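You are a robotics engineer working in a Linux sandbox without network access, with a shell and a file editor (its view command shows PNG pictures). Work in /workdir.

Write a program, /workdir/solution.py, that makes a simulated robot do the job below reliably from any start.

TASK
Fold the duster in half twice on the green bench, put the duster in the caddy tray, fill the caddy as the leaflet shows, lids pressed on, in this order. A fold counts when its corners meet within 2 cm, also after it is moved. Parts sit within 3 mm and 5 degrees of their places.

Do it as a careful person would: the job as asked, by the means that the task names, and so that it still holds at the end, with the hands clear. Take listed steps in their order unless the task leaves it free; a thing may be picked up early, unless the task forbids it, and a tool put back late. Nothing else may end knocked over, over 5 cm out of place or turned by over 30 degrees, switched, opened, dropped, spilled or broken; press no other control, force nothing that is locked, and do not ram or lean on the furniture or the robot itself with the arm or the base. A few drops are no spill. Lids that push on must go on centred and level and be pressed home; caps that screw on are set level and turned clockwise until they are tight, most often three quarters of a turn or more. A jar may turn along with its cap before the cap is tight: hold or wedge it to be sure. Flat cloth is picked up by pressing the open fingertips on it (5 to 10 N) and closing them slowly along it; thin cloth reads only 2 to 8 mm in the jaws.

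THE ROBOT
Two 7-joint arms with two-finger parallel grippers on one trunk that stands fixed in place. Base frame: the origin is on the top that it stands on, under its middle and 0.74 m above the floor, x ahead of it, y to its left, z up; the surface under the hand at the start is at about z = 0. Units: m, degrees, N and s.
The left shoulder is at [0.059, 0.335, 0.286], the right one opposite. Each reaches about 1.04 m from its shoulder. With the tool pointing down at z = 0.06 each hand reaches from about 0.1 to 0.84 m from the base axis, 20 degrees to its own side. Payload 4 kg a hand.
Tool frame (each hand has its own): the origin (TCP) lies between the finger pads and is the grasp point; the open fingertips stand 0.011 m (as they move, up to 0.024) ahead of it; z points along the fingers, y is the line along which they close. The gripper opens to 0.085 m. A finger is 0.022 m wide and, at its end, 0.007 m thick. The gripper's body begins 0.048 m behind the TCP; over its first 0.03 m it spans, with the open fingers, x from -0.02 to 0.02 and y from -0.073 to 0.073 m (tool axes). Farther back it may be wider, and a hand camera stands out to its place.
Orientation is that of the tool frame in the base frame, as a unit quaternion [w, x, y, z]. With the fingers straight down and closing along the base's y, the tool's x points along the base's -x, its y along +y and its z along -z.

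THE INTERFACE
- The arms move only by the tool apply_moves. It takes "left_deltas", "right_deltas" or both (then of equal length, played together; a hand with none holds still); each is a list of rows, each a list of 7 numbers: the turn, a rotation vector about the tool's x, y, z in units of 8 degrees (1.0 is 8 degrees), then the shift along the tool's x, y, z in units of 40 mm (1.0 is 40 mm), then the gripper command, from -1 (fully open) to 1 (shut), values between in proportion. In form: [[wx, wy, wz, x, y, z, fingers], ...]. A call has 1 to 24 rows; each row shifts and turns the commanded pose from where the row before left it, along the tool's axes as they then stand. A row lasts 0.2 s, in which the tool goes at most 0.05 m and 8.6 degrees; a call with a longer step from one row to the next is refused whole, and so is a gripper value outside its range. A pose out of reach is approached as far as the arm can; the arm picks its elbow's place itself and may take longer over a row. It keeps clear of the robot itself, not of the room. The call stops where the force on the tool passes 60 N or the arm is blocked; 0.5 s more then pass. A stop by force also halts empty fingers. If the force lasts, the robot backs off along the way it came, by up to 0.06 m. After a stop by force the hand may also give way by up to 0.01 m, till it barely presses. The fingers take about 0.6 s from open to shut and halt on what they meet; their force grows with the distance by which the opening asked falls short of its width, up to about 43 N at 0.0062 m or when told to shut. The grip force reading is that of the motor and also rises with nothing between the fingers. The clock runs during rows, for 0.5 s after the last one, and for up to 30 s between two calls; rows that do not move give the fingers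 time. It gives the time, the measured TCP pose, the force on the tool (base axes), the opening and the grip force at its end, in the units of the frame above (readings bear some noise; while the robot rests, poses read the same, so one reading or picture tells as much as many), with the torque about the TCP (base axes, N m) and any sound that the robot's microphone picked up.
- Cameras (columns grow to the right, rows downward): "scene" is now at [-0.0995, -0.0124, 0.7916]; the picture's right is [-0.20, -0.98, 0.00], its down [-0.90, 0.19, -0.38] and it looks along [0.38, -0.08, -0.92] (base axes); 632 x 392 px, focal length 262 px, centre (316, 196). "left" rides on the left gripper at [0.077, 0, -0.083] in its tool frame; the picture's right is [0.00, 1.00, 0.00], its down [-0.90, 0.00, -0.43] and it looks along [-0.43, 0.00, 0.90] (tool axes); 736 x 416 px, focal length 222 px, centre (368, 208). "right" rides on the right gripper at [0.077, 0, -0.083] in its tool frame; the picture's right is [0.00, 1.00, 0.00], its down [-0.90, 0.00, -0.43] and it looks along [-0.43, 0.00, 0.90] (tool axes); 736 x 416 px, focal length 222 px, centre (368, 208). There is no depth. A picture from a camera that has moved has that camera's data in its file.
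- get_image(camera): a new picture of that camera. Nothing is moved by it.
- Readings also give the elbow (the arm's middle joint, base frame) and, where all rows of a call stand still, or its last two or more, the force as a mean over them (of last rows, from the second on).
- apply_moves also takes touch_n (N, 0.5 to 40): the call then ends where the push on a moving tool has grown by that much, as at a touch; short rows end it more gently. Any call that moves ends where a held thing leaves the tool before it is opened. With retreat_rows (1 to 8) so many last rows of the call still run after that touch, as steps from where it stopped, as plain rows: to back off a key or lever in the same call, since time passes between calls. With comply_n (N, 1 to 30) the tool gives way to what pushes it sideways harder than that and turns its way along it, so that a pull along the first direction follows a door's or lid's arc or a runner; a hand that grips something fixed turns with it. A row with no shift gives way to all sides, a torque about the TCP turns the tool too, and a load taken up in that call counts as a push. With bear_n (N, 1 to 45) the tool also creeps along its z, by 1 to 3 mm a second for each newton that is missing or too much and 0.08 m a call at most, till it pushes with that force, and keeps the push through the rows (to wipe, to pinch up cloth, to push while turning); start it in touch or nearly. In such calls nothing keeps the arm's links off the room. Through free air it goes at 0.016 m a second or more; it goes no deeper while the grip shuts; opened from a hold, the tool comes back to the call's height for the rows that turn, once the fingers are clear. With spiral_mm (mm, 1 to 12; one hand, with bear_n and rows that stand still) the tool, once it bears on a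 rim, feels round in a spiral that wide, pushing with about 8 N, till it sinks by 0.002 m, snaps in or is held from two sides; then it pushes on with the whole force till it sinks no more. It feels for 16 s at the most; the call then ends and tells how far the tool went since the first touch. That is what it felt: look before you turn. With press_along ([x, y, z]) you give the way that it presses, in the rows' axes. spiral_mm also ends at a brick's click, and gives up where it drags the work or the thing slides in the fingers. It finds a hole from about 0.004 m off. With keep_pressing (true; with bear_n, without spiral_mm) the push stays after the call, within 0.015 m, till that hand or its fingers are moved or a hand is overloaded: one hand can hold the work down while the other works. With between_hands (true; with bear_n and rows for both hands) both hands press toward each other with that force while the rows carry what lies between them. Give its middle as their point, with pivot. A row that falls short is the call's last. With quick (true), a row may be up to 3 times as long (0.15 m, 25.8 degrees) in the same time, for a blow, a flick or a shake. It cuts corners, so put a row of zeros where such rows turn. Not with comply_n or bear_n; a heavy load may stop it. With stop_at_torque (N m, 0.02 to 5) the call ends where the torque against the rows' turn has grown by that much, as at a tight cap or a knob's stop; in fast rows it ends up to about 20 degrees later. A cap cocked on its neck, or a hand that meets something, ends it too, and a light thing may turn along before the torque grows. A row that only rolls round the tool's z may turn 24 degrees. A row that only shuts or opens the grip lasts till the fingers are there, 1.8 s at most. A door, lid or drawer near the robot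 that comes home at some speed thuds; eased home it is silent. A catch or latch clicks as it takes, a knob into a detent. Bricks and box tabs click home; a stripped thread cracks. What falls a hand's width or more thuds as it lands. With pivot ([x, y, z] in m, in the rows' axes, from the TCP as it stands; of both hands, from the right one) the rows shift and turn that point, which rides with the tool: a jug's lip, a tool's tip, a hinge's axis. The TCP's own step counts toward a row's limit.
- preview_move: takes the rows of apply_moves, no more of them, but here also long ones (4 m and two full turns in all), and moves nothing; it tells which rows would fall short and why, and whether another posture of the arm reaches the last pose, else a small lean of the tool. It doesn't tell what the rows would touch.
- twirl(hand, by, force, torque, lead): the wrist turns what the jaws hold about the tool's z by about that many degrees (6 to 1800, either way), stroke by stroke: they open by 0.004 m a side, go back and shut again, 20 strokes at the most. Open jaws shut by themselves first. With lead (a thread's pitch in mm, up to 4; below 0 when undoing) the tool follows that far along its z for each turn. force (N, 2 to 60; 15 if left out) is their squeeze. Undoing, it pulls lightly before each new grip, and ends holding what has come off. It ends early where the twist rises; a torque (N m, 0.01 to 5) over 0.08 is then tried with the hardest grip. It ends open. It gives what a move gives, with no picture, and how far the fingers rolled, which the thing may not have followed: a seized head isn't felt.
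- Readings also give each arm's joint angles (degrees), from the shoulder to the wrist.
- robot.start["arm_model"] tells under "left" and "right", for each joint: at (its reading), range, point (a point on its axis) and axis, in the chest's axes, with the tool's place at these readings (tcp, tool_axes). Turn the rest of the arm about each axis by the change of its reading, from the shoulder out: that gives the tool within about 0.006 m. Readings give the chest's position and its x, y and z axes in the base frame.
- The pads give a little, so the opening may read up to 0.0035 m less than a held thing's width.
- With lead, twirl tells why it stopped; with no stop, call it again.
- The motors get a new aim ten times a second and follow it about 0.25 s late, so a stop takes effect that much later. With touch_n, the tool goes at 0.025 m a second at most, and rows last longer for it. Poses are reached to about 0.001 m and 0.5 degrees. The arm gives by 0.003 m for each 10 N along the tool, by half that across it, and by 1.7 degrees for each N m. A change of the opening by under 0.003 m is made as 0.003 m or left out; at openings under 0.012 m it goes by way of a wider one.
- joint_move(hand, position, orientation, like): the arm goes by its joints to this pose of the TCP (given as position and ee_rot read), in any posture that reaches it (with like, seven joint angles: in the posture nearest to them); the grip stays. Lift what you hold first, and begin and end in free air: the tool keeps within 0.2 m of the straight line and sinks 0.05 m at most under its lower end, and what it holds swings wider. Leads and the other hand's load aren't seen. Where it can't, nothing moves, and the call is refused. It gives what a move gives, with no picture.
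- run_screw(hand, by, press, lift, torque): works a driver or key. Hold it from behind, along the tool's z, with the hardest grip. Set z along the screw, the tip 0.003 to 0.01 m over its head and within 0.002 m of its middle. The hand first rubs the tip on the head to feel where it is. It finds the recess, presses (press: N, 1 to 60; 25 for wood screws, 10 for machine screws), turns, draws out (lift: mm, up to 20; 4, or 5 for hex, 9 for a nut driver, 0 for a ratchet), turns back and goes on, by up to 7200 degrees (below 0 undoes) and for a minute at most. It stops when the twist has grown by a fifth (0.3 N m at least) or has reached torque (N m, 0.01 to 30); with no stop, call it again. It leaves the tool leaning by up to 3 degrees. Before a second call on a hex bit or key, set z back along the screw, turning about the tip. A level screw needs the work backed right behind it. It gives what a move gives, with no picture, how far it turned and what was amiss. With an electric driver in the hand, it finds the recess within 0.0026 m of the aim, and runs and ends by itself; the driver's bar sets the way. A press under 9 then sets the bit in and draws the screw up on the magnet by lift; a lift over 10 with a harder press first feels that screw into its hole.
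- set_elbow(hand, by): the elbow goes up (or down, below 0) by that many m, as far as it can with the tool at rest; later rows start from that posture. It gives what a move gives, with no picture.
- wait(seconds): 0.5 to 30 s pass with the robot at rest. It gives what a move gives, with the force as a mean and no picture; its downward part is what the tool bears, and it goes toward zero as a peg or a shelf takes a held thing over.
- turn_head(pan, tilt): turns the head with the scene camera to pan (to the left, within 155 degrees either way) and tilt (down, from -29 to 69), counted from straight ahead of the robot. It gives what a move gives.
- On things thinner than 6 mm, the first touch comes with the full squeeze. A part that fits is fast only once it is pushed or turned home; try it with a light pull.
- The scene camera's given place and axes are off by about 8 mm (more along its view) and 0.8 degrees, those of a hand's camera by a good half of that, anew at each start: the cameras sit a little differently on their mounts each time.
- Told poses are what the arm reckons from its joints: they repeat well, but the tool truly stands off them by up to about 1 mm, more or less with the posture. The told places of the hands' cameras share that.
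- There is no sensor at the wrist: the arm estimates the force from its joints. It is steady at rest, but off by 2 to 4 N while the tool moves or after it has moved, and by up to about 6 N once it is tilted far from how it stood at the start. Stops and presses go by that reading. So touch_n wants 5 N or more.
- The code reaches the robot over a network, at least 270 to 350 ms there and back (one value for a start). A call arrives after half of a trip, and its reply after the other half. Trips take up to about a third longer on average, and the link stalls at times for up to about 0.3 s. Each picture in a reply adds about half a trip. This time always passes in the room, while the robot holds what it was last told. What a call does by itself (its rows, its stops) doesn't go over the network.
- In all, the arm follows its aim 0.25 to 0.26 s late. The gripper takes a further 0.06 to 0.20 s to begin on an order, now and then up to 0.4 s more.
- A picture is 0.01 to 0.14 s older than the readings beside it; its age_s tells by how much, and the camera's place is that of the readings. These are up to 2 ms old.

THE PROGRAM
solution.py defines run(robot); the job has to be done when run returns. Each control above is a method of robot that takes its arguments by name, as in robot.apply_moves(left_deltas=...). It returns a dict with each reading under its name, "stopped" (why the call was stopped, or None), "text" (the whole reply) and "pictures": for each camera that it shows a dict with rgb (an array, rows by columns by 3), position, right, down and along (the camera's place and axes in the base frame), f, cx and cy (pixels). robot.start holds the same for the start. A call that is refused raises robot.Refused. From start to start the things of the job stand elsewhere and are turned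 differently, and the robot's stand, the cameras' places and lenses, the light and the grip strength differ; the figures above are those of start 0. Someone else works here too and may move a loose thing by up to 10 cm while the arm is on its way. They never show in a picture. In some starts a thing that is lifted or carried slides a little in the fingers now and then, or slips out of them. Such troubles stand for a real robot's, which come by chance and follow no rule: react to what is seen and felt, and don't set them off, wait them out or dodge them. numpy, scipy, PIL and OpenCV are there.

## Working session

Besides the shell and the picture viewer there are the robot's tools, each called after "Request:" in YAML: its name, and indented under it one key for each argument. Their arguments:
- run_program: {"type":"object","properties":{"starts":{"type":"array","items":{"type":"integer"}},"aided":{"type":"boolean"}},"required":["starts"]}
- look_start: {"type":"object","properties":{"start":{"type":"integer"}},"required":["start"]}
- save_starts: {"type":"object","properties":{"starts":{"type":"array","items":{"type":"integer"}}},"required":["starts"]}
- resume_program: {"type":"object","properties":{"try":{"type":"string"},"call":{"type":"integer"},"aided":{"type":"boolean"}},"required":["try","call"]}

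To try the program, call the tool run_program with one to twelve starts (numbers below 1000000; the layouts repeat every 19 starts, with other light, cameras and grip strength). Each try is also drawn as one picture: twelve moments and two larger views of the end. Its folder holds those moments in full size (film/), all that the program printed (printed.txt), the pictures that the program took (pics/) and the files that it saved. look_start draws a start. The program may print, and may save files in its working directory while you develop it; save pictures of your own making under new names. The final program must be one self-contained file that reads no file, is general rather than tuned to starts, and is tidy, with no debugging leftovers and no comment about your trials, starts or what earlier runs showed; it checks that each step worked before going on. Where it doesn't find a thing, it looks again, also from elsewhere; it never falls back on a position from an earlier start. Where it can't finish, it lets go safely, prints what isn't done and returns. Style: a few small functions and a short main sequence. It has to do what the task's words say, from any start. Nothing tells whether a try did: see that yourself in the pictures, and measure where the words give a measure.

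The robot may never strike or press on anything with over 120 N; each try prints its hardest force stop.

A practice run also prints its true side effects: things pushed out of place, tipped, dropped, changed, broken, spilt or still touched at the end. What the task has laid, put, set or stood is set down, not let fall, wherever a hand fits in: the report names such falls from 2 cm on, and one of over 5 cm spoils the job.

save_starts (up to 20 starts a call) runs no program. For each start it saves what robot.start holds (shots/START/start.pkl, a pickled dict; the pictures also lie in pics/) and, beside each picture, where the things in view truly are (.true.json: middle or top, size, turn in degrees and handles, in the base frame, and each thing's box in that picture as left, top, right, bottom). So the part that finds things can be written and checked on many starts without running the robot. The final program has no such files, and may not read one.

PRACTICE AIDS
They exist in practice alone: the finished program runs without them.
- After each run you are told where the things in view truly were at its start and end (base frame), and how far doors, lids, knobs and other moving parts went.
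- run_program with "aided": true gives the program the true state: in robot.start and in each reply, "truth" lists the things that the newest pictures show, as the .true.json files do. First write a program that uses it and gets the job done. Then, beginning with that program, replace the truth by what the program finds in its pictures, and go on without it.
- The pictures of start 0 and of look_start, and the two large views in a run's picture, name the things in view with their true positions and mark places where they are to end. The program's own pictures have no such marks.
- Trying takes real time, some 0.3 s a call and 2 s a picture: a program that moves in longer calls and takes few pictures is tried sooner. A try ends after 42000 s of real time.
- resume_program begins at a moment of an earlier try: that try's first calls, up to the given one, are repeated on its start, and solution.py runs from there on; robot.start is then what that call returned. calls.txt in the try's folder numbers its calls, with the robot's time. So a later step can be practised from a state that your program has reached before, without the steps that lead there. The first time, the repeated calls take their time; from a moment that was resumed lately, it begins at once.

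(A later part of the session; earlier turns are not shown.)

```bash
cd /workdir && ls src dev | head -120 && wc -l src/*.py && grep -n "def take_both_layers" -A70 src/85_cloth.py
```

```text
dev:
base0.py
build.sh
cached.py
cl.sh
cloth_notes.py
crops.py
devlib.py
dry.sh
dumps
dups.py
ears.py
ed.py
exp1.py
exp10.py
exp11.py
exp12.py
exp13.py
exp14.py
exp15.py
exp16.py
exp17.py
exp18.py
exp19.py
exp2.py
exp20.py
exp21.py
exp22.py
exp23.py
exp24.py
exp25.py
exp26.py
exp27.py
exp28.py
exp3.py
exp30.py
exp31.py
exp32.py
exp33.py
exp34.py
exp35.py
exp36.py
exp37.py
exp38.py
exp39.py
exp4.py
exp5.py
exp6.py
exp7.py
exp8.py
exp9.py
exp_base.py
exp_res.py
f2.sh
fallback_043.py
frames
g.py
kin0.py
lg.sh
m.py
mk_first.py
mk_views.py
mont.py
notes.py
off.py
old_60_v1.py
old_80_v10.py
old_80_v11.py
old_80_v12.py
old_80_v2.py
old_80_v4.py
old_80_v5.py
old_80_v8.py
old_80_v9.py
old_85_flip.py
old_85_sled.py
old_85_v10.py
old_85_v11.py
old_85_v12.py
old_85_v13.py
old_85_v14.py
old_85_v2.py
old_85_v3.py
old_85_v4.py
old_85_v5.py
old_85_v6.py
old_85_v7.py
old_85_v8.py
old_85_v9.py
p38.py
pp.sh
queue.txt
rec.py
rec21.py
replay.py
seq.py
shots.py
t_193.py
t_any.py
t_at.py
t_cache.py
t_cal.py
t_close.py
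t_col.py
t_cor.py
t_cz.py
t_drag.py
t_dry.py
t_ear.py
t_exp10.py
t_exp2.py
t_exp3.py
t_exp5.py
t_f1.py
t_f2.py
t_f3.py
t_f4.py
t_f5.py
t_f6.py
t_f7.py
   120 src/10_geom.py
   117 src/20_arm.py
   252 src/30_rig.py
   117 src/40_see.py
   141 src/45_shape.py
    83 src/50_caddy.py
   157 src/55_parts.py
   157 src/60_plan.py
   176 src/70_fill.py
   252 src/80_cloth_see.py
   515 src/85_cloth.py
    66 src/90_main.py
  2153 total
383:def take_both_layers(rig, grips):
384-    """Pinch the doubled duster at its crease and tip that up, so that both layers rise as one ridge for the other hand.
385-
386-    That hand closes without pressing, which would shift the layers against each other."""
387-    left, right = (apply(grips[hand], Z * fingertip(0)) for hand in HANDS)
388-    tipped = about(right, spun(20, unit(np.cross(left - right, Z)))) @ grips["right"]
389-    rig.glide({"left": [shifted(grips["left"], 0.05 * Z)]}, 0.05)
390-    shut_on(rig, ["right"], on_top(rig, ["right"], 7))
391-    rig.glide({"right": [shifted(tipped, 0.015 * Z)]}, 0.05)
392-    for height in (0.0085, 0.006, 0.0035):
393-        with suppress(Slipped):
394-            rig.jaws({"left": 0.06})
395-            rig.glide({"left": [shifted(grips["left"], height * Z)]}, 0.05)
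396-            rig.jaws({"left": 0}, 10)
397-            rig.play({"left": [[0] * 6 + [1]]})
398-            log('ACT G' + mm([height * 10, rig.width('left') * 10, rig.width('right') * 10]))
399-            if rig.width("left") > 0.0028:
400-                return carry(rig, stepped(grips, 0.02 * Z), 0.05)
401-    raise Trouble("the fingers do not hold both layers of the duster")
402-
403-
404-def fold_again(rig, view):
405-    """Fold the doubled duster across."""
406-    ends = (view.quad + np.roll(view.quad, -1, axis=0))[np.argsort(view.size)[2:]] / 2
407-    ends, end = ends[np.argsort(ends @ view.folds().sum(axis=0))], beside(rig, (rig.room.board[0, 3] + 0.39) / 2, 0.31)
408-    log('ACT sk%.1f' % (1000 * (lower_middle(view, ends[0], unit(ends[1] - ends[0])) - ends[0]) @ heading(45)))
409-    grips, up, down, off = halving(rig, ends + np.outer([-0.025, 0.012], unit(ends[0] - ends[1])), end, 88)
410-    come_down(rig, view, grips, up + down + off, 0.045)
411-    take_both_layers(rig, grips)
412-    lay(rig, up, down, off)
413-    return end + 0.06 * heading(170)
414-
415-
416-def stow(rig, view):
417-    """Draw the folded duster into the tray by the corner at which all its layers are joined."""
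418-    corner = view.quad[np.argmax(view.quad @ view.folds().sum(axis=0))]
419-    way = unit(level(corner - view.middle))
420-
421-    def held(point, height, angle, tilt):
422-        return {"right": (level(point, height), angle + 270, 0, -tilt)}
423-
424-    path = (-0.1, 0.175, 0.09, -70, 20), (-0.08, 0.072, 0.09, -62, 25), (0.002, 0.031, 0.06, -34, 28), (0.05, 0.022, 0.031, -38, 25)
425-    grip, shut, *moves = holding(rig, [held(corner - 0.009 * way, 0, bearing(way), 9), held(corner - 0.027 * way, 0.005, bearing(way), 20),
426-                                       held(corner, 0.03, bearing(way), 15),
427-                                       *(held(apply(rig.room.caddy, (x, y, 0)), *rest) for x, y, *rest in path)], square=True)
428-    off = stepped(moves[-1], 0.008 * heading(-45), 0.012 * heading(-45) + 0.02 * Z, 0.06 * Z)
429-    stand_aside(rig)
430-    come_down(rig, view, grip, moves + off, 0.042)
431-    shut_on(rig, ["right"], 8, shut)
432-    carry(rig, moves[:3], 0.08)
433-    carry(rig, moves[3:], 0.07)
434-    cnote(rig, 'laid', ["right"], 'right')
435-    release(rig, off)
436-    return apply(rig.room.caddy, TRAY)
437-
438-
439-def put_down(rig):
440-    """Lower whatever the fingers still hold, and let go of it."""
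441-    with suppress(Trouble):
442-        if hands := [h for h in HANDS if rig.opening[h] == 0 and rig.width(h) > 0.0008]:
443-            if (drop := tips_of(rig, hands)[:, 2].min() - 0.012) > 0.003:
444-                rig.glide({h: [shifted(rig.tool(h), -drop * Z)] for h in hands}, 0.025, touch_n=6)
445-    for hand in HANDS:
446-        let_go(rig, hand)
447-
448-
449-def lift_open(rig, view, afresh=False):
450-    """Open the duster by lifting it: by one edge if there is one to be had, and else, to start afresh, by any spot."""
451-    if on_bench(rig, view) and not afresh:
452-        for pair in edge_pairs(view, fussy=True) + edge_pairs(view, fussy=False):
453-            with suppress(NoRoom):
```

```bash
cd /workdir && sed -n 1,382p src/85_cloth.py
```

```text
# ---------------------------------------------------------------- handling the duster

TRAY = np.array([0, 0.079, 0.018])    # the middle of the tray's floor on the caddy


def beside(rig, x, y):
    """A place on the bench: x ahead of the robot, y to the left of the caddy's middle."""
    return np.array([x, rig.room.board[1, 3] + y, 0])


def on_bench(rig, view):
    return ground(rig, view.middle[None])[0] == 0


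def in_tray(rig, points, margin=0.0):
    return (np.abs(apply(inv(rig.room.caddy), points) - TRAY)[..., :2] < np.add((0.092, 0.095), margin)).all(axis=-1)


def stand_back(rig, y):
    rig.travel("right", pose(apply(rig.room.board, (-0.04, y, 0.2)), downward(-120)))


def stand_aside(rig):
    rig.travel("left", pose(beside(rig, 0.42, 0.5) + 0.25 * Z, downward(250, 25)))


def overview(rig, middle):
    """Look at the whole duster from two places above it."""
    stand_back(rig, min(0.05, middle[1] - rig.room.board[1, 3] - 0.33))
    rig.jaws({"left": FULL_OPEN})
    for _ in range(3):
        spots = [level(middle, 0.25) + (-0.025, y, 0) for y in (-0.06, 0.06)]
        pictures = []
        for spot in sorted(spots, key=lambda spot: norm(spot - rig.tool("left")[:3, 3])):
            rig.travel("left", pose(spot.clip((0.3, -1, 0), (0.48, 1, 1)), downward(200, -15)))
            pictures.append(look(rig, "left"))
        view = TopView(pictures, middle)
        if in_tray(rig, view.middle):
            view = TopView(pictures, middle, height=0.022, within=lambda points: in_tray(rig, points))
        if view.whole:
            return view
        middle = view.middle
    raise Trouble("the duster is partly hidden")


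def holding(rig, holds, square=False):
    """Poses for a series of holds. The hands keep their slants, so they do not twist the cloth that they grip."""
    stances, shortfall = rig.stances(holds, square)
    if shortfall > 0.015:
        raise NoRoom("the hands have no room there")
    return stances


def upright(rig, tips, yaws, square=False):
    """The poses that put the fingertips of the left hand, or of both, on these points from above."""
    return holding(rig, [{hand: (tip, yaw, 0, 0) for hand, tip, yaw in zip(HANDS, tips, yaws)}], square)[0]


def facing(line):
    """The yaw at which the left hand's fingers close across a line."""
    return (bearing(line) - 35) % 180 + 125


def abreast(middle, height, line, close, tilt=0):
    """A hold for both hands at the ends of a line from the right one to the left one. Close together, both cameras stand outside.

    A tilt moves the wrists to the right of that line."""
    left, right = level(middle, height) + np.outer([0.5, -0.5], line)
    if close:
        return {"left": (left, bearing(line) + 180, 6, -tilt), "right": (right, bearing(line), 6, tilt)}
    return {"left": (left, bearing(line) + 180, 3, -tilt), "right": (right, bearing(line) + 180, -3, -tilt)}


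def tips_of(rig, hands=HANDS):
    return np.array([apply(rig.tool(h), Z * fingertip(0)) for h in hands])


def carry(rig, stances, speed=0.1):
    """Move through these poses, and make sure that the cloth is still held."""
    rig.glide({h: [s[h] for s in stances] for h in stances[0]}, speed)
    if min(rig.width(h) for h in stances[0]) < 0.0008:
        raise Trouble("the duster is not in the fingers")


def come_down(rig, view, grips, onward, opening):
    """Bring the fingertips down on the cloth, unless it has moved since it was seen."""
    low = {h: shifted(f, Z * (0.005 + 0.011 * abs(f[2, 0]))) for h, f in grips.items()}
    rig.jaws(dict.fromkeys(grips, min(opening, 0.025)))
    apart = {h: 0.03 * unit(level(f[:3, 3] - np.mean(list(grips.values()), axis=0)[:3, 3])) for h, f in grips.items()}
    rig.line_up({h: [shifted(low[h], 0.05 * Z + apart[h]), low[h], *(s[h] for s in onward)] for h in grips})
    hand = min(grips)
    close = TopView([look(rig, hand)], apply(grips[hand], Z * fingertip(0)), 0.04)
    agreement = np.mean((view.at(view.mask, close.points(np.argwhere(close.seen))) > 0.5) == close.mask[close.seen])
    log('  agree', round(agreement, 2))
    if agreement < 0.75:
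        raise Trouble("the duster has moved")
    rig.jaws(dict.fromkeys(grips, opening))
    rig.glide({h: [low[h] @ pose(Z * (fingertip(0) - fingertip(opening)))] for h in grips}, 0.08)


def rub(rig, hands, opening, force, goals=None):
    """Press the fingertips on the cloth and close or open them slowly along it; the hands may meanwhile move to given poses."""
    start, count = rig.command(hands[0]), round(abs(rig.opening[hands[0]] - opening) / 0.0045)
    rig.opening.update(dict.fromkeys(hands, opening))
    rows = {h: np.c_[np.zeros((count + 4, 6)), np.pad(np.linspace(start, rig.command(h), count), (3, 1), "edge")] for h in hands}
    for hand in goals or ():
        move = inv(rig.tool(hand)) @ goals[hand]
        rows[hand][4:-1, :6] = np.r_[Rotation.from_matrix(move[:3, :3]).as_rotvec(degrees=True) / 8, move[:3, 3] / 0.04] / (count - 1)
    with suppress(Slipped):    # layers that shift between the fingers
        rig.play(rows, bear_n=force)


def shut_on(rig, hands, force, goals=None):
    rub(rig, hands, 0, force, goals)
    rig.play(dict.fromkeys(hands, [[0] * 6 + [1]]))
    log('  shut', rig.robot.n, [(rig.width(h), round(angle_between(rig.tool(h)[:3, 2], -Z))) for h in hands])
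    if min(rig.width(h) for h in hands) < 0.0008:
        raise Trouble("the fingers closed on nothing")


def on_top(rig, hands, force):
    """The reading at which hands that now touch nothing will press with this force."""
    return force + max(0, *(-rig.force(h) @ rig.tool(h)[:3, 2] for h in hands))


def pinch(rig, view, grips, onward):
    """Bring the open fingertips down to the cloth and take hold of it."""
    come_down(rig, view, grips, onward, 0.045)
    shut_on(rig, list(grips), 8)
    cnote(rig, 'pinched', grips)


def release(rig, stances, opening=0.016):
    """Open the fingers a little and move them off the cloth through these poses."""
    rig.jaws(dict.fromkeys(stances[0], opening), 3)
    try:
        rig.glide({h: [s[h] for s in stances] for h in stances[0]}, 0.05)
    except Slipped:    # cloth that still leant on a finger
        rig.glide({h: [s[h] for s in stances[-2:]] for h in stances[0]}, 0.05)


def stepped(stance, *steps):
    return [{hand: shifted(frame, step) for hand, frame in stance.items()} for step in steps]


def wipe(rig, stance, speed):
    """Press the shut fingertips on the cloth, move them to these poses, and lift them off."""
    rig.play(dict.fromkeys(stance, [[0] * 6 + [1]] * 6), bear_n=8)
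    rig.glide({h: [frame] for h, frame in stance.items()}, speed, bear_n=8)
    rig.glide({h: [shifted(rig.tool(h), 0.07 * Z)] for h in stance}, 0.08)


def drag_along(rig, view, spot, goal):
    """Draw a spot of the duster along the bench."""
    if ground(rig, spot[None])[0] > 0:
        raise NoRoom("that part of the duster is not on the bench")
    start, end = (upright(rig, [level(p, 0.001)], [facing(spot - view.middle)]) for p in (spot, goal))
    come_down(rig, view, start, [end], 0)
    wipe(rig, end, 0.09)


def square_up(rig, view):
    """Press the shut fingertips of both hands on the duster's shorter diagonal, and stretch it until the duster is square."""
    way = unit(min(view.quad[[1, 2]] - view.quad[[3, 0]], key=norm))
    start, end = holding(rig, [abreast(view.middle + (0.02 + pull / 2) * way, 0.001, (0.29 + pull) * way, close=False)
                               for pull in (0, min(0.005 + 0.7 * view.skew, 0.024))])
    come_down(rig, view, start, [end], 0)
    log(f'ACT Q{view.skew * 1000:.0f}')
    wipe(rig, end, 0.02)
    return view.middle


def corner_on_top(rig, view):
    """Look closely at the far side of a heap for a corner that stands free on it."""
    pictures = []
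    for y in (0.04, -0.01, -0.06):
        rig.travel("left", pose(level(view.middle, 0.1) + (0.02, y, 0), downward(190)))
        pictures.append(look(rig, "left"))
    return next((c for c in raised_corners(pictures) if c.point[0] > view.middle[0] and view.at(grown(view.mask, 6), c.point) > 0.5), None)


def peel(rig, corner):
    """Take a corner off the top of the heap, without what lies under it, and draw it out."""
    tip, inward = corner.point, unit(corner.sides.sum(axis=0))
    goal = beside(rig, rig.room.board[0, 3] + 0.245, 0.58)
    way, yaw = unit(level(goal - tip)), bearing(inward) % 360
    path = [(tip + 0.008 * inward + 0.05 * Z, yaw), (tip + 0.008 * inward - 0.012 * Z, yaw), (tip + 0.04 * Z, yaw),
            (level(tip + 0.04 * way, 0.09), (yaw + 215) / 2), (level(tip + 0.1 * way, 0.09), 215),
            (level(goal - 0.04 * way, 0.025), 215), (level(goal, 0.01), 215)]
    above, grip, *moves = holding(rig, [{"left": (*hold, 0, 0)} for hold in path])
    off = stepped(moves[-1], 0.012 * way, 0.02 * (way + Z), 0.02 * way + 0.06 * Z)
    rig.jaws({"left": 0.04})
    rig.line_up({"left": [stance["left"] for stance in (above, grip, *moves, *off)]})
    rig.glide({"left": [grip["left"]]}, 0.04)
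    rig.jaws({"left": 0}, 6)
    log('ACT P' + mm([rig.width('left') * 10]))
    cnote(rig, f'shut {mm(tip)} {yaw:.0f}', ['left'])
    carry(rig, moves, 0.08)
    release(rig, off)
    return goal - 0.16 * way


def draw_out(rig, view):
    """Draw the duster along by a corner, which pulls out what lies loose or trails under it. A heap is drawn away from the robot."""
    with suppress(NoRoom):
        if view.heaped and view.middle[0] < 0.46 and (corner := corner_on_top(rig, view)):
            return peel(rig, corner)
        if view.flaws == 1 and view.area > 0.97 and view.skew > 0.005:
            return square_up(rig, view)
    places = [(0.65, 0.35), (0.65, 0.56), (0.28, 0.56), (0.26, 0.35)] + ([(0.25, 0.265)] if view.open else [(0.28, 0.23), (0.42, 0.23)])
    goals = [beside(rig, *place) for place in places]
    choices = [(corner, goal, 1.6 if corner.hemmed else 0.6 + 0.4 * view.hemmed_at(corner.point)) for corner in view.corners for goal in goals]
    choices += [(view.corner_towards(unit(level(goal - view.middle))), goal, 0.3) for goal in goals]
    choices += [(corner, (corner.point + 0.12 * unit(corner.point - view.middle)).clip(beside(rig, 0.25, y), beside(rig, 0.66, 0.58)), 1.6)
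                for corner in view.corners if corner.hemmed and view.open for y in (0.25, 0.31)]

    def promise(corner, goal, worth):
        way = level(goal - corner.point)
        outward = np.interp(angle_between(way, corner.point - view.middle), [50 + 30 * view.heaped, 90], [1, 0])
        loose = 5 + 1000 * view.slack(corner) if view.open else 50 + 300 * view.heaped * unit(way)[0]
        return worth * outward * (loose + np.maximum(-view.folds() @ unit(way), 0).sum()) * min(norm(way), 0.24)

    for corner, goal, _ in sorted(choices, key=lambda choice: -promise(*choice))[:12]:
        with suppress(NoRoom):
            log('  drag', mm(corner.point[:2] - beside(rig, 0, 0)[:2]), mm(goal[:2] - beside(rig, 0, 0)[:2]))
            drag_along(rig, view, corner.point + 0.014 * unit(corner.sides.sum(axis=0)), goal)
            return level(goal) + 0.13 * unit(level(view.middle - goal))
    raise NoRoom("the duster is out of reach")


def hang(rig, view):
    """Lift the duster where the fingers have room, best near a true corner, till it falls open, and trail it onto the bench."""
    inside = ndimage.distance_transform_edt(view.mask)
    spots = view.points(np.argwhere(inside > min(22, inside.max() / 2))[::20])
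    aim = next((corner.point for corner in view.corners if corner.hemmed), beside(rig, 0.3, 0.4))
    spot = spots[np.argmax(rig.gaps(spots[:, None] * [1, 1, 0] + 0.05 * Z, 0).clip(max=0.045) - 0.02 * norm(aim - spots))]
    spot = level(spot, ground(rig, spot[None])[0] + 0.04)
    trail = [(beside(rig, x, 0.41) + z * Z, 270, 0, 0) for x, z in ((0.26, 0.39), (0.27, 0.335), (0.56, 0.04), (0.6, 0.012))]
    above, *moves = (holding(rig, [{"left": hold}])[0] for hold in [(spot, 200, 0, 0), (level(spot, 0.15), 200, 0, 0), *trail])
    rig.jaws({"left": 0.035})
    rig.travel("left", above["left"], *(move["left"] for move in moves))
    rig.glide({"left": [shifted(above["left"], -0.055 * Z)]}, 0.015, touch_n=6)
    shut_on(rig, ["left"], 7)
    log('ACT H' + mm([rig.width('left') * 10]))
    carry(rig, moves[:2], 0.15)
    carry(rig, moves[2:], 0.12)
    release(rig, stepped(moves[-1], 0.06 * Z), 0.025)
    return beside(rig, 0.46, 0.4)


def edge_pairs(view, fussy):
    """Pairs of corners or of other points on one edge, for the left and the right hand. The best come first."""
    ends, pairs = [c for c in view.corners if c.hemmed], []
    if not (fussy and view.heaped):
        ends += view.hem_ends()
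    for left, right in itertools.permutations(ends, 2):
        line, whole = left.point - right.point, left.hemmed and right.hemmed
        (a, a_in), (b, b_in) = left.sides_by(-line), right.sides_by(line)
        if (0.115 + 0.015 * fussy < norm(line) < 0.31 and -10 < bearing(line) < 150 and max(angle_between([a, -b], -line)) < 40
                and a_in @ b_in > 0 and (whole or view.one_hem(left.point, right.point))):
            if (plain := view.plain(left, a, a_in) and view.plain(right, b, b_in)) or not fussy:
                pairs.append((abs(bearing(line) - 90) / 100 - 0.2 * a_in[0] - 2 * plain - whole - 6 * norm(line), left, right))
    return [pair[1:] for pair in sorted(pairs, key=lambda pair: pair[0])[:10]]


def stretch(rig, held, widest):
    """Part the hands until the cloth between them is taut; gives a span that is just short of that."""
    if not rig.glide({h: [frame] for h, frame in held(widest).items()}, 0.02, touch_n=7):
        return widest
    span = norm(np.subtract(*tips_of(rig))) - 0.008
    carry(rig, [held(span)])
    return span


def smooth_out(rig, hands, step):
    """Open the pinches on the bench, so that the fingertips wipe them flat."""
    rub(rig, hands, 0.045, on_top(rig, hands, 4), {h: shifted(rig.tool(h), step) for h in hands})
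    with suppress(Slipped):
        rig.glide({h: [shifted(rig.tool(h), 0.02 * Z)] for h in hands}, 0.05)
    rig.glide({h: [raised(rig.tool(h), 0.085)] for h in hands}, 0.08)


def turn_out(rig, view, fold, way, length, depth):
    """Lift the duster beside a tucked corner and sweep it inward, so that the bench turns the corner out; then draw it back.

    A large flap is lifted from beyond its tip. A mere dog-ear springs open when it is pinched crosswise."""
    across = np.cross(Z, way)
    if length > 0.048:
        inset, height, sweep, back, lines = depth + 0.02, 2 * depth + 0.01, 2 * depth + 0.025, 0.03, [way, across]
    elif length > 0.022:
        inset, height, sweep, back, lines = 0.026, 0.042, 0.05, 0.075, [way, across]
    else:
        inset, height, sweep, back, lines = 0.032, 0.02, 0.012, 0.037, [across]
    spots = level(fold) - inset * way + np.outer(sorted(np.arange(-0.04, 0.041, 0.002), key=abs), across)
    spot = spots[np.argmax(view.at(view.mask, spots[:, None] + np.outer([-0.03, 0.03], across)).min(axis=1))]
    path = (0, 0), (0, height), (-0.4 * sweep, 0.55 * height), (-sweep, 0.008), (back - sweep, 0.008), (back - sweep - 0.005, 0.005)
    for line in lines if ground(rig, spot[None])[0] == 0 else ():
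        with suppress(NoRoom):
            grip, *moves = holding(rig, [{"left": (spot + out * way + z * Z, facing(line), 0, 0)} for out, z in path], square=True)
            pinch(rig, view, grip, moves)
            log(f'ACT T{length * 1000:.0f}/{depth * 1000:.0f}' + 'x' * (line is across) + mm([rig.width('left') * 10]))
            for leg in (moves[:1], moves[1:3], moves[3:]):
                carry(rig, leg, 0.05)
            smooth_out(rig, ["left"], 0 * way)
            return view.middle + 0.02 * way
    log('ACT noT')
    raise NoRoom("the tucked corner is out of reach")


def spread(rig, view, left, right):
    """Hang the duster up by two points near one edge, and lay it out flat.

    If it is tucked under, it is laid on its other face, where the tucks fall open.
    Otherwise the hands go back a little at the end, so that the edge falls forward."""
    line, over = left.point - right.point, view.tucked_under
    sides = np.array([left.sides_by(-line), right.sides_by(line)])
    tips = np.array([level(left.point), level(right.point)]) + 0.02 * sides[:, 0] + 0.045 * sides[:, 1]
    whole, close, first = left.hemmed and right.hemmed, norm(tips[0] - tips[1]) < 0.125, norm(tips[0] - tips[1])
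    first, widest = np.clip(first, 0.15 * whole, 0.244), 0.244
    yaws = np.array([bearing(line) + (bearing(side) - bearing(line) + 90) % 180 + 90 for side in sides[:, 0]]) - [0, 180 * close]
    way = heading(5 + 180 * over) * np.sign(np.cross(line, sides[:, 1].sum(axis=0))[2])
    start = np.minimum(beside(rig, 0.44, 0.455), (1, 0.305, 0)) - 0.195 * way
    landing = [(0.275, 0.03), (0.28, 0.012)] if over else [(0.275, 0.042), (0.272, 0.03), (0.247, 0.006)]

    def held(span, *path):
        return holding(rig, [abreast(start + gone * way, height, span * heading(95), close) for gone, height in path], square=len(path) > 1)

    def top(span):
        return held(span, (0, 0.282))[0]

    def down(span):
        return [*(held(span, point)[0] for point in ((0.005, 0.242), (0.04, 0.217), (0.08, 0.187))), *held(span, (0.235, 0.055), *landing)]

    midway = holding(rig, [abreast((tips.mean(axis=0) + start) / 2, 0.19, first * unit(unit(line) + Y), close)])[0]
    up = [upright(rig, tips + 0.04 * Z, yaws), midway, top(first)]
    onward = [*up, top(widest), *down(widest), *stepped(down(widest)[-1], 0.025 * way)]
    pinch(rig, view, upright(rig, tips, yaws, square=True), onward)
    log('ACT', ('S' if whole else f's{first * 100:.0f}') + 'F' * over + f"{'+' if way[0] > 0 else '-'}" + mm([rig.width(h) * 10 for h in HANDS]))
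    carry(rig, up, 0.12)
    moves = down(stretch(rig, top, widest) if first < widest - 0.01 else widest)
    cnote(rig, f'up {first:.3f} {way[0]:.0f}', HANDS)
    carry(rig, moves)
    if over:
        release(rig, stepped(moves[-1], 0.02 * way, 0.03 * way + 0.02 * Z, 0.03 * way + 0.07 * Z))
    else:
        smooth_out(rig, HANDS, 0.022 * way)
    return start + 0.18 * way


def halving(rig, tips, end, angle):
    """Poses that grip the cloth at both ends of a line across its middle, lift it, lay it down on its side, and leave it.

    It lands at a slant and is dragged to its end, so that its layers stay taut."""
    middle, line, back = tips.mean(axis=0), tips[0] - tips[1], heading(angle + 90)
    start, close, turned = end + 0.19 * back, norm(line) < 0.135, norm(line) * heading(angle)
    trail = (0.19, 0.165, 17), (0.18, 0.142, 17), (0.125, 0.12, 17), (0.095, 0.096, 25), (0.04, 0.04, 35), (0, 0.013, 35)
    path = [(middle, 0, line, 0), (middle, 0.05, line, 0), ((middle + start) / 2, 0.17, line, 8),
            (start, 0.17, norm(line) * unit(line + turned), 17), *((end + left * back, height, turned, tilt) for left, height, tilt in trail)]
    grips, *moves = holding(rig, [abreast(*place, close, tilt) for *place, tilt in path], square=True)
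    log('  leans', [round(np.degrees(np.arcsin(f[:3, 2] @ unit(line)))) for f in grips.values()])
    return grips, moves[:4], moves[4:], stepped(moves[-1], -0.022 * back, 0.02 * Z - 0.022 * back, 0.06 * Z)


def lay(rig, up, down, off):
    carry(rig, up)
    cnote(rig, 'hung', HANDS)
    carry(rig, down, 0.08)
    cnote(rig, 'laid', HANDS)
    release(rig, off)


def fold_once(rig, view):
    """Fold the duster in half: pick it up by both ends of its middle line, and lay it down on its side."""
    ends, end = view.middle_line, np.minimum(beside(rig, 0.425, 0.4), (1, 0.243, 0))
    grips, up, down, off = halving(rig, ends + np.outer([-0.02, 0.02], unit(ends[0] - ends[1])), end, 45)
    pinch(rig, view, grips, up + down + off)
    lay(rig, up, down, off)
    return end + 0.06 * heading(120)
```

```bash
cd /workdir && sed -n 449,520p src/85_cloth.py; cat src/90_main.py; diff dev/old_85_v14.py src/85_cloth.py; diff dev/old_80_v12.py src/80_cloth_see.py; cat dev/exp38.py
```

```text
def lift_open(rig, view, afresh=False):
    """Open the duster by lifting it: by one edge if there is one to be had, and else, to start afresh, by any spot."""
    if on_bench(rig, view) and not afresh:
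        for pair in edge_pairs(view, fussy=True) + edge_pairs(view, fussy=False):
            with suppress(NoRoom):
                return spread(rig, view, *pair)
    with suppress(NoRoom):
        return hang(rig, view)
    return draw_out(rig, view)


def flatten_and_fold(rig, view, attempt):
    """Drag the duster about and turn out its corners for as long as that helps, and fold it once it lies flat. Else lift it."""
    widest, idle, turns = view.area, 0, 0
    while on_bench(rig, view):
        if view.middle_line is not None and view.flaws <= (idle > 2) * (1 + (attempt > 14)):
            with suppress(NoRoom):
                return fold_once(rig, view)
        if idle > (2 if view.open and view.hem_depth < 0.02 else 0):
            break
        for tuck in view.tucks() if idle and turns < 3 else ():
            with suppress(NoRoom):
                view = overview(rig, turn_out(rig, view, *tuck))
                vnote(rig, view)
                widest, idle, turns = 0, 0, turns + 1
                break
        with suppress(NoRoom):
            view = overview(rig, draw_out(rig, view))
            vnote(rig, view)
            if view.layers:
                return view.middle
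        widest, idle = max(widest, view.area), 0 if view.area > widest + 0.03 else idle + 1
    return lift_open(rig, view, afresh=attempt % 4 == 3 and not view.open)


def advance(rig, view, attempt):
    """Take the next step with the duster, going by how it lies. Gives where it should be afterwards."""
    if view.layers and on_bench(rig, view):
        with suppress(NoRoom):
            return stow(rig, view) if view.layers == 4 else fold_again(rig, view)
    return flatten_and_fold(rig, view, attempt)


def spot_duster(rig):
    """Roughly where the duster is, by the head's camera."""
    for pan in (None, 25, -25, 60, -60):
        if pan:
            rig.state = rig.robot.turn_head(pan=pan, tilt=66)
        with suppress(Trouble):
            return TopView([look(rig, "scene")], beside(rig, 0.42, 0.1), 0.65).middle
    raise Trouble("the duster is not in view")


def do_duster(rig, middle):
    """Spread the duster, fold it twice and put it in the tray; what is seen to have gone wrong is done again."""
    for attempt in range(24):
        try:
            middle, view = None, overview(rig, spot_duster(rig) if middle is None else middle)
            vnote(rig, view)
            if view.layers == 4 and in_tray(rig, view.middle, -0.06):
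                return
            middle = advance(rig, view, attempt)
        except Trouble as trouble:
            log('TROUBLE', trouble)
            print(f"duster: {trouble}; trying again")
            put_down(rig)
    raise Trouble("the duster is not folded and in the tray")


# ---------------------------------------------------------------- the job

def spot_caddy(rig):
    """Roughly where the caddy is, by the head's camera."""
    for pan in (None, -20, 20, -55, 55):
        if pan:
            rig.state = rig.robot.turn_head(pan=pan, tilt=66)
        with suppress(Trouble):
            return search_station([look(rig, "scene")], (0.42, -0.1, 0), 0.3, 0.012)
    raise Trouble("the caddy is not in view")


def take_bearings(rig, hand, doubt):
    """Look at the caddy from several sides, to learn where it is and how the hand's camera sits. Gives the pictures."""
    for lower in (0, 0.015, -0.02):
        pictures, tools = zip(*[(view(rig, hand, np.subtract(place, (0, 0, lower, 0, 0))), rig.tool(hand)) for place in SURVEY[hand]])
        with suppress(Trouble):
            if doubt > 0.01:
                rig.room.caddy = search_station(pictures, rig.room.caddy[:3, 3], 0.04, 0.004)
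            calibrate(rig, hand, pictures, tools, doubt)
            return pictures
    raise Trouble(f"the caddy is not clearly seen by the {hand} hand")


def look_round(rig):
    """Find the caddy, the leaflet and the parts. Gives where the duster is."""
    caddy = spot_caddy(rig)
    rig.room, rig.parts = Room(caddy, caddy), leaflet_parts()
    duster = spot_duster(rig)
    clear_of_shelf = (caddy[0, 3] + 0.02, 1, 1)
    rig.glide({h: [pose(np.minimum(level(rig.tool(h)[:3, 3], 0.24), clear_of_shelf), downward())] for h in HANDS})
    rig.travel("left", pose(beside(rig, 0.4, 0.5) + 0.2 * Z, downward(0, -15)))
    pictures = take_bearings(rig, "right", 0.02)
    find_leaflet(rig.room, pictures)
    survey(rig, rig.parts, pictures)
    stand_back(rig, -0.3)
    take_bearings(rig, "left", 0.0005)
    rig.travel("left", pose(level(duster, 0.25) - 0.06 * Y, downward(200, -15)))
    return duster


def fill_caddy(rig):
    """Put every part in its place, in the leaflet's order."""
    stand_aside(rig)
    survey(rig, rig.parts, views(rig, SURVEY[HAND]))
    for part in rig.parts:
        fit_part(rig, part)
    let_go(rig, HAND)
    xnote(rig)


def run(robot):
    robot = Spy(robot)  #dev
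    rig, left_to_do = Rig(robot), "fold the duster and put it in the tray, fill the caddy"
    try:
        do_duster(rig, look_round(rig))
        left_to_do = "fill the caddy"
        fill_caddy(rig)
        print("The duster lies folded in the tray and the caddy is filled.")
    except Trouble as trouble:
        log('END', trouble)
        put_down(rig)
        print(f"Not done: {left_to_do} ({trouble}).")
    except Exception: import traceback; log('CRASH', traceback.format_exc())  #dev
285c285
< def turn_out(rig, view, fold, way, length):
---
> def turn_out(rig, view, fold, way, length, depth):
288c288
<     A mere dog-ear springs open when it is pinched crosswise."""
---
>     A large flap is lifted from beyond its tip. A mere dog-ear springs open when it is pinched crosswise."""
290c290,295
<     inset, height, sweep, lines = (0.026, 0.042, 0.05, [way, across]) if length > 0.022 else (0.032, 0.02, 0.012, [across])
---
>     if length > 0.048:
>         inset, height, sweep, back, lines = depth + 0.02, 2 * depth + 0.01, 2 * depth + 0.025, 0.03, [way, across]
>     elif length > 0.022:
>         inset, height, sweep, back, lines = 0.026, 0.042, 0.05, 0.075, [way, across]
>     else:
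>         inset, height, sweep, back, lines = 0.032, 0.02, 0.012, 0.037, [across]
293c298
<     path = (0, 0), (0, height), (-0.4 * sweep, 0.55 * height), (-sweep, 0.008), (0.025, 0.008), (0.02, 0.005)
---
>     path = (0, 0), (0, height), (-0.4 * sweep, 0.55 * height), (-sweep, 0.008), (back - sweep, 0.008), (back - sweep - 0.005, 0.005)
298c303
<             log(f'ACT T{length * 1000:.0f}' + 'x' * (line is across) + mm([rig.width('left') * 10]))
---
>             log(f'ACT T{length * 1000:.0f}/{depth * 1000:.0f}' + 'x' * (line is across) + mm([rig.width('left') * 10]))
379,383c384
<     """Pinch the doubled duster at its crease, and lift that to start a ridge in both layers for the other hand.
< 
<     That hand takes as little cloth as will do, since a wide pinch makes the top layer bulge."""
<     def move(hand, height):
<         rig.glide({hand: [shifted(grips[hand], height * Z)]}, 0.05)
---
>     """Pinch the doubled duster at its crease and tip that up, so that both layers rise as one ridge for the other hand.
385c386,389
<     move("left", 0.045)
---
>     That hand closes without pressing, which would shift the layers against each other."""
>     left, right = (apply(grips[hand], Z * fingertip(0)) for hand in HANDS)
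>     tipped = about(right, spun(20, unit(np.cross(left - right, Z)))) @ grips["right"]
>     rig.glide({"left": [shifted(grips["left"], 0.05 * Z)]}, 0.05)
387,400c391,401
<     for opening in (0.039, 0.039, 0.044):
<         rig.jaws({"left": opening})
<         for step in (("right", 0.03), ("right", 0.003), ("left", 0.005)):
<             move(*step)
<         shut_on(rig, ["left"], force := on_top(rig, ["left"], 5))
<         move("left", 0.015)
<         cnote(rig, 'pinched', HANDS)
<         log('ACT G' + mm([opening, *hem_distances(look(rig, "left"), tips_of(rig)), rig.width('left') * 10]))
<         if rig.width("left") > 0.003:
<             return
<         move("left", 0.003)
<         rub(rig, ["left"], 0.045, force)
<         move("left", 0.045)
<     raise Trouble("the fingers hold only one layer of the duster")
---
>     rig.glide({"right": [shifted(tipped, 0.015 * Z)]}, 0.05)
>     for height in (0.0085, 0.006, 0.0035):
>         with suppress(Slipped):
>             rig.jaws({"left": 0.06})
>             rig.glide({"left": [shifted(grips["left"], height * Z)]}, 0.05)
>             rig.jaws({"left": 0}, 10)
>             rig.play({"left": [[0] * 6 + [1]]})
>             log('ACT G' + mm([height * 10, rig.width('left') * 10, rig.width('right') * 10]))
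>             if rig.width("left") > 0.0028:
>                 return carry(rig, stepped(grips, 0.02 * Z), 0.05)
>     raise Trouble("the fingers do not hold both layers of the duster")
476a478,479
>             if view.layers:
>                 return view.middle
181c181
<         """For each corner that lies under the open duster: the nearest point of its fold, the way out, and the fold's length."""
---
>         """For each corner that lies under the open duster: the nearest point of its fold, the way out, the fold's length and depth."""
193,194c193,195
<                 if 0.005 < norm(places[k] - fold) < 0.045:
<                     yield fold, unit(places[k] - fold + 0.05 * square[k]), CELL * np.sum(norm(self.outline[~self.rim[1]] - fold) < 0.03)
---
>                 length, depth = CELL * np.sum(norm(self.outline[~self.rim[1]] - fold) < 0.03), norm(places[k] - fold)
>                 if 0.005 < depth < 0.045 + 0.015 * (length > 0.048):
>                     yield fold, unit(places[k] - fold + 0.05 * square[k]), length, depth
247,249c248,250
<         for layers, sizes, short in ((2, (1, 1, 2, 2), 0.021), (4, (1, 1, 1, 1), 0.016)):
<             if (self.waviness < 0.012 and self.hem_depth < short
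<                     and np.abs(np.sort(self.size) - np.multiply(sizes, SIDE / 2) - 0.003).max() < 0.014):
---
>         for layers, sizes in ((2, (1, 1, 2, 2)), (4, (1, 1, 1, 1))):
>             if (self.waviness < 0.012 and self.hem_depth < 0.02
>                     and np.abs(np.sort(self.size) - np.multiply(sizes, SIDE / 2) - 0.005).max() < 0.012):
import fcntl
def pop():
    with open('/workdir/dev/queue.txt','r+') as f:
        fcntl.flock(f,fcntl.LOCK_EX); L=f.read().splitlines(); f.seek(0); f.truncate(); f.write('\n'.join(L[1:])+'\n')
    return L[0].split()
BASE=dict(up=15,tilt=20,lo=60,f=0,zz=5,ow=75,of=5,inset=25)
def pins(rig,tag,grips):
    rig.robot.get_image(camera='left'); C,t=tc(rig); a,b=(apply(grips[h],Z*fingertip(0)) for h in HANDS); v=unit(level(a-b)); u=np.cross(v,Z)
    log('    #',tag,rig.robot.n,mm([rig.width(h)*10 for h in HANDS]),'u',mm((C-a)@u),'v',mm((C-a)@v),'z',mm(C[:,2]))
def take_both_layers(rig, grips):
    tips=dict(zip(HANDS,(apply(grips[h],Z*fingertip(0)) for h in HANDS))); d=level(tips['left']-tips['right']); v=unit(d); u=np.cross(v,Z)
    def at(hand,z,tilt=0): return shifted(about(tips[hand],spun(tilt,u))@grips[hand],z*Z/1000)
    rig.glide({'left':[at('left',50)]},.05)
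    shut_on(rig, ["right"], on_top(rig, ["right"], 7))
    rig.jaws({"left": EX['lo']/1000})
    rig.glide({'right':[at('right',EX['up'],EX['tilt'])]},.05); pins(rig,'up',grips)
    rig.glide({'left':[at('left',EX['zz'])]},.05)
    with suppress(Trouble):
        if EX['f']: shut_on(rig, ["left"], on_top(rig, ["left"], EX['f']))
        else: rig.jaws({'left':0},10); rig.play({'left':[[0]*6+[1]]})
    with suppress(Trouble): rig.glide({h:[at(h,12)] for h in HANDS},.05)
    pins(rig,'lifted',grips)
def pull_flat(rig, view):
    ends = (view.quad + np.roll(view.quad, -1, axis=0))[np.argsort(view.size)[:2]] / 2
    line = (ends[0]-ends[1])*np.sign((ends[0]-ends[1])[1]); way=unit(line); span=norm(line)-0.05-2*view.hem_depth
    start, end = holding(rig, [abreast(view.middle, 0.001, (span + pull) * way, close=False) for pull in (0, SIDE-norm(line)+2*view.hem_depth)])
    come_down(rig, view, start, [end], 0)
    log('ACT W')
    wipe(rig, end, 0.02)
    return view.middle
def fold_again(rig, view):
    todo=pop()
    for k,args in enumerate(todo):
        log('ACT',args); EX.update(BASE); EX.update({a.split('=')[0]:float(a.split('=')[1]) for a in args.split(',')}); EX['n']=0
        ends = (view.quad + np.roll(view.quad, -1, axis=0))[np.argsort(view.size)[2:]] / 2
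        ends, end = ends[np.argsort(ends @ view.folds().sum(axis=0))], beside(rig, (rig.room.board[0, 3] + 0.39) / 2, 0.31)
        grips, up, down, off = halving(rig, ends + np.outer([-EX['inset']/1000, 0.012], unit(ends[0] - ends[1])), end, 88)
        come_down(rig, view, grips, up + down + off, .045)
        take_both_layers(rig, grips)
        if k==len(todo)-1: break
        with suppress(Slipped): rig.glide({h:[shifted(grips[h],.004*Z)] for h in HANDS},.05)
        rub(rig, HANDS, EX['ow']/1000, on_top(rig, HANDS, EX['of']))
        with suppress(Slipped): rig.glide({h: [shifted(rig.tool(h), 0.02 * Z)] for h in HANDS}, 0.05)
        rig.glide({h: [raised(rig.tool(h), 0.085)] for h in HANDS}, 0.08)
        view=overview(rig,view.middle); vnote(rig,view); pins(rig,'opened',grips)
        if view.layers!=2 or np.sort(view.size)[2]<.285:
            view=overview(rig,pull_flat(rig,view)); vnote(rig,view); pins(rig,'wiped',grips)
            if view.waviness>.02 or np.sort(view.size)[2]<.28: raise SystemExit
    lay(rig, up, down, off)
    vnote(rig,overview(rig,end + 0.06 * heading(170)))
    raise SystemExit
_advance=advance
def advance(rig,view,attempt):
    try: return _advance(rig,view,attempt)
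    except Trouble as t:
        if view.layers==2: log('TROUBLE',t); raise SystemExit
        raise
_faf=flatten_and_fold
def flatten_and_fold(rig,view,attempt):
    if view.layers==2: log('TROUBLE noroom'); raise SystemExit
    return _faf(rig,view,attempt)
EX['n']=10
```

```bash
cd /workdir && cp src/85_cloth.py dev/old_85_v15.py && cp src/80_cloth_see.py dev/old_80_v13.py && cat > /tmp/e1.py <<'EOF'
import sys; sys.path.insert(0,'/workdir/dev')
from ed import *
sub('85_cloth',
'''def turn_out(rig, view, fold, way, length, depth):''','''def turn_out(rig, view, fold, way, length):''',
'''    A large flap is lifted from beyond its tip. A mere dog-ear''','''    A mere dog-ear''',
'''    if length > 0.048:
        inset, height, sweep, back, lines = depth + 0.02, 2 * depth + 0.01, 2 * depth + 0.025, 0.03, [way, across]
    elif length > 0.022:
        inset, height, sweep, back, lines = 0.026, 0.042, 0.05, 0.075, [way, across]
    else:
        inset, height, sweep, back, lines = 0.032, 0.02, 0.012, 0.037, [across]
''','''    inset, height, sweep, lines = (0.026, 0.042, 0.05, [way, across]) if length > 0.022 else (0.032, 0.02, 0.012, [across])
''',
'''(back - sweep, 0.008), (back - sweep - 0.005, 0.005)''','''(0.025, 0.008), (0.02, 0.005)''',
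'''{length * 1000:.0f}/{depth * 1000:.0f}''','''{length * 1000:.0f}''',
'''    for height in (0.0085, 0.006, 0.0035):
        with suppress(Slipped):
            rig.jaws({"left": 0.06})''','''    for opening, height in ((0.034, 0.009), (0.042, 0.007), (0.055, 0.004)):
        with suppress(Slipped):
            rig.jaws({"left": opening})''')
sub('80_cloth_see',
'''the way out, the fold's length and depth.''','''the way out, and the fold's length.''',
'''                length, depth = CELL * np.sum(norm(self.outline[~self.rim[1]] - fold) < 0.03), norm(places[k] - fold)
                if 0.005 < depth < 0.045 + 0.015 * (length > 0.048):
                    yield fold, unit(places[k] - fold + 0.05 * square[k]), length, depth
''','''                if 0.005 < norm(places[k] - fold) < 0.045:
                    yield fold, unit(places[k] - fold + 0.05 * square[k]), CELL * np.sum(norm(self.outline[~self.rim[1]] - fold) < 0.03)
''')
EOF
python3 /tmp/e1.py && python3 dev/tidy.py; cat dev/tidy.py; cat > dev/unused.py <<'EOF'
import ast,re,sys
src=open('/workdir/solution.py').read()
t=ast.parse(src)
names=[]
for n in ast.walk(t):
    if isinstance(n,(ast.FunctionDef,ast.ClassDef)): names.append(n.name)
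for n in t.body:
    if isinstance(n,ast.Assign):
        for x in ast.walk(n.targets[0]):
            if isinstance(x,ast.Name): names.append(x.id)
    if isinstance(n,(ast.Import,ast.ImportFrom)):
        names+= [a.asname or a.name for a in n.names]
used=set()
for n in ast.walk(t):
    if isinstance(n,ast.Name) and isinstance(n.ctx,ast.Load): used.add(n.id)
    if isinstance(n,ast.Attribute) and isinstance(n.ctx,ast.Load): used.add(n.attr)
print('unused',[n for n in names if n not in used and not n.startswith('__')])
st=set(n.attr for n in ast.walk(t) if isinstance(n,ast.Attribute) and isinstance(n.ctx,ast.Store))
print('attrs unused',st-used)
import builtins
for f in ast.walk(t):
    if isinstance(f,ast.FunctionDef):
        stored=set(x.id for x in ast.walk(f) if isinstance(x,ast.Name) and isinstance(x.ctx,ast.Store))|set(a.arg for a in f.args.args)
        loaded=set(x.id for x in ast.walk(f) if isinstance(x,ast.Name) and isinstance(x.ctx,ast.Load))
        u=stored-loaded-{'_','self'}
        if u: print('local unused',f.name,u)
glob=set(names)|set(dir(builtins))
allst=set(x.id for x in ast.walk(t) if isinstance(x,ast.Name) and isinstance(x.ctx,ast.Store))|set(a.arg for a in ast.walk(t) if isinstance(a,ast.arg))|set(h.name for h in ast.walk(t) if isinstance(h,ast.ExceptHandler))
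print('undefined',set(x.id for x in ast.walk(t) if isinstance(x,ast.Name) and isinstance(x.ctx,ast.Load))-glob-allst)
print('longest',max(map(len,src.splitlines())),'lines',len(src.splitlines()))
EOF
python3 dev/unused.py
```

```text
2111 lines
import glob,re
out=[]
for f in sorted(glob.glob('/workdir/src/*.py')):
    for l in open(f).read().splitlines():
        if re.match(r'\s*(log|note|cnote|vnote|xnote|pnote)\(',l) or l.endswith('#dev'): continue
        out.append(l)
s='\n'.join(out)+'\n'
s=re.sub(r'\n{4,}','\n\n\n',s); s=re.sub(r'\n+(# -{20,})',r'\n\n\n\1',s)
open('/tmp/tidy.py','w').write(s); compile(s,'solution.py','exec'); open('/workdir/solution.py','w').write(s); print(len(s.split('\n')),'lines')
unused []
attrs unused set()
undefined set()
longest 147 lines 2110
```

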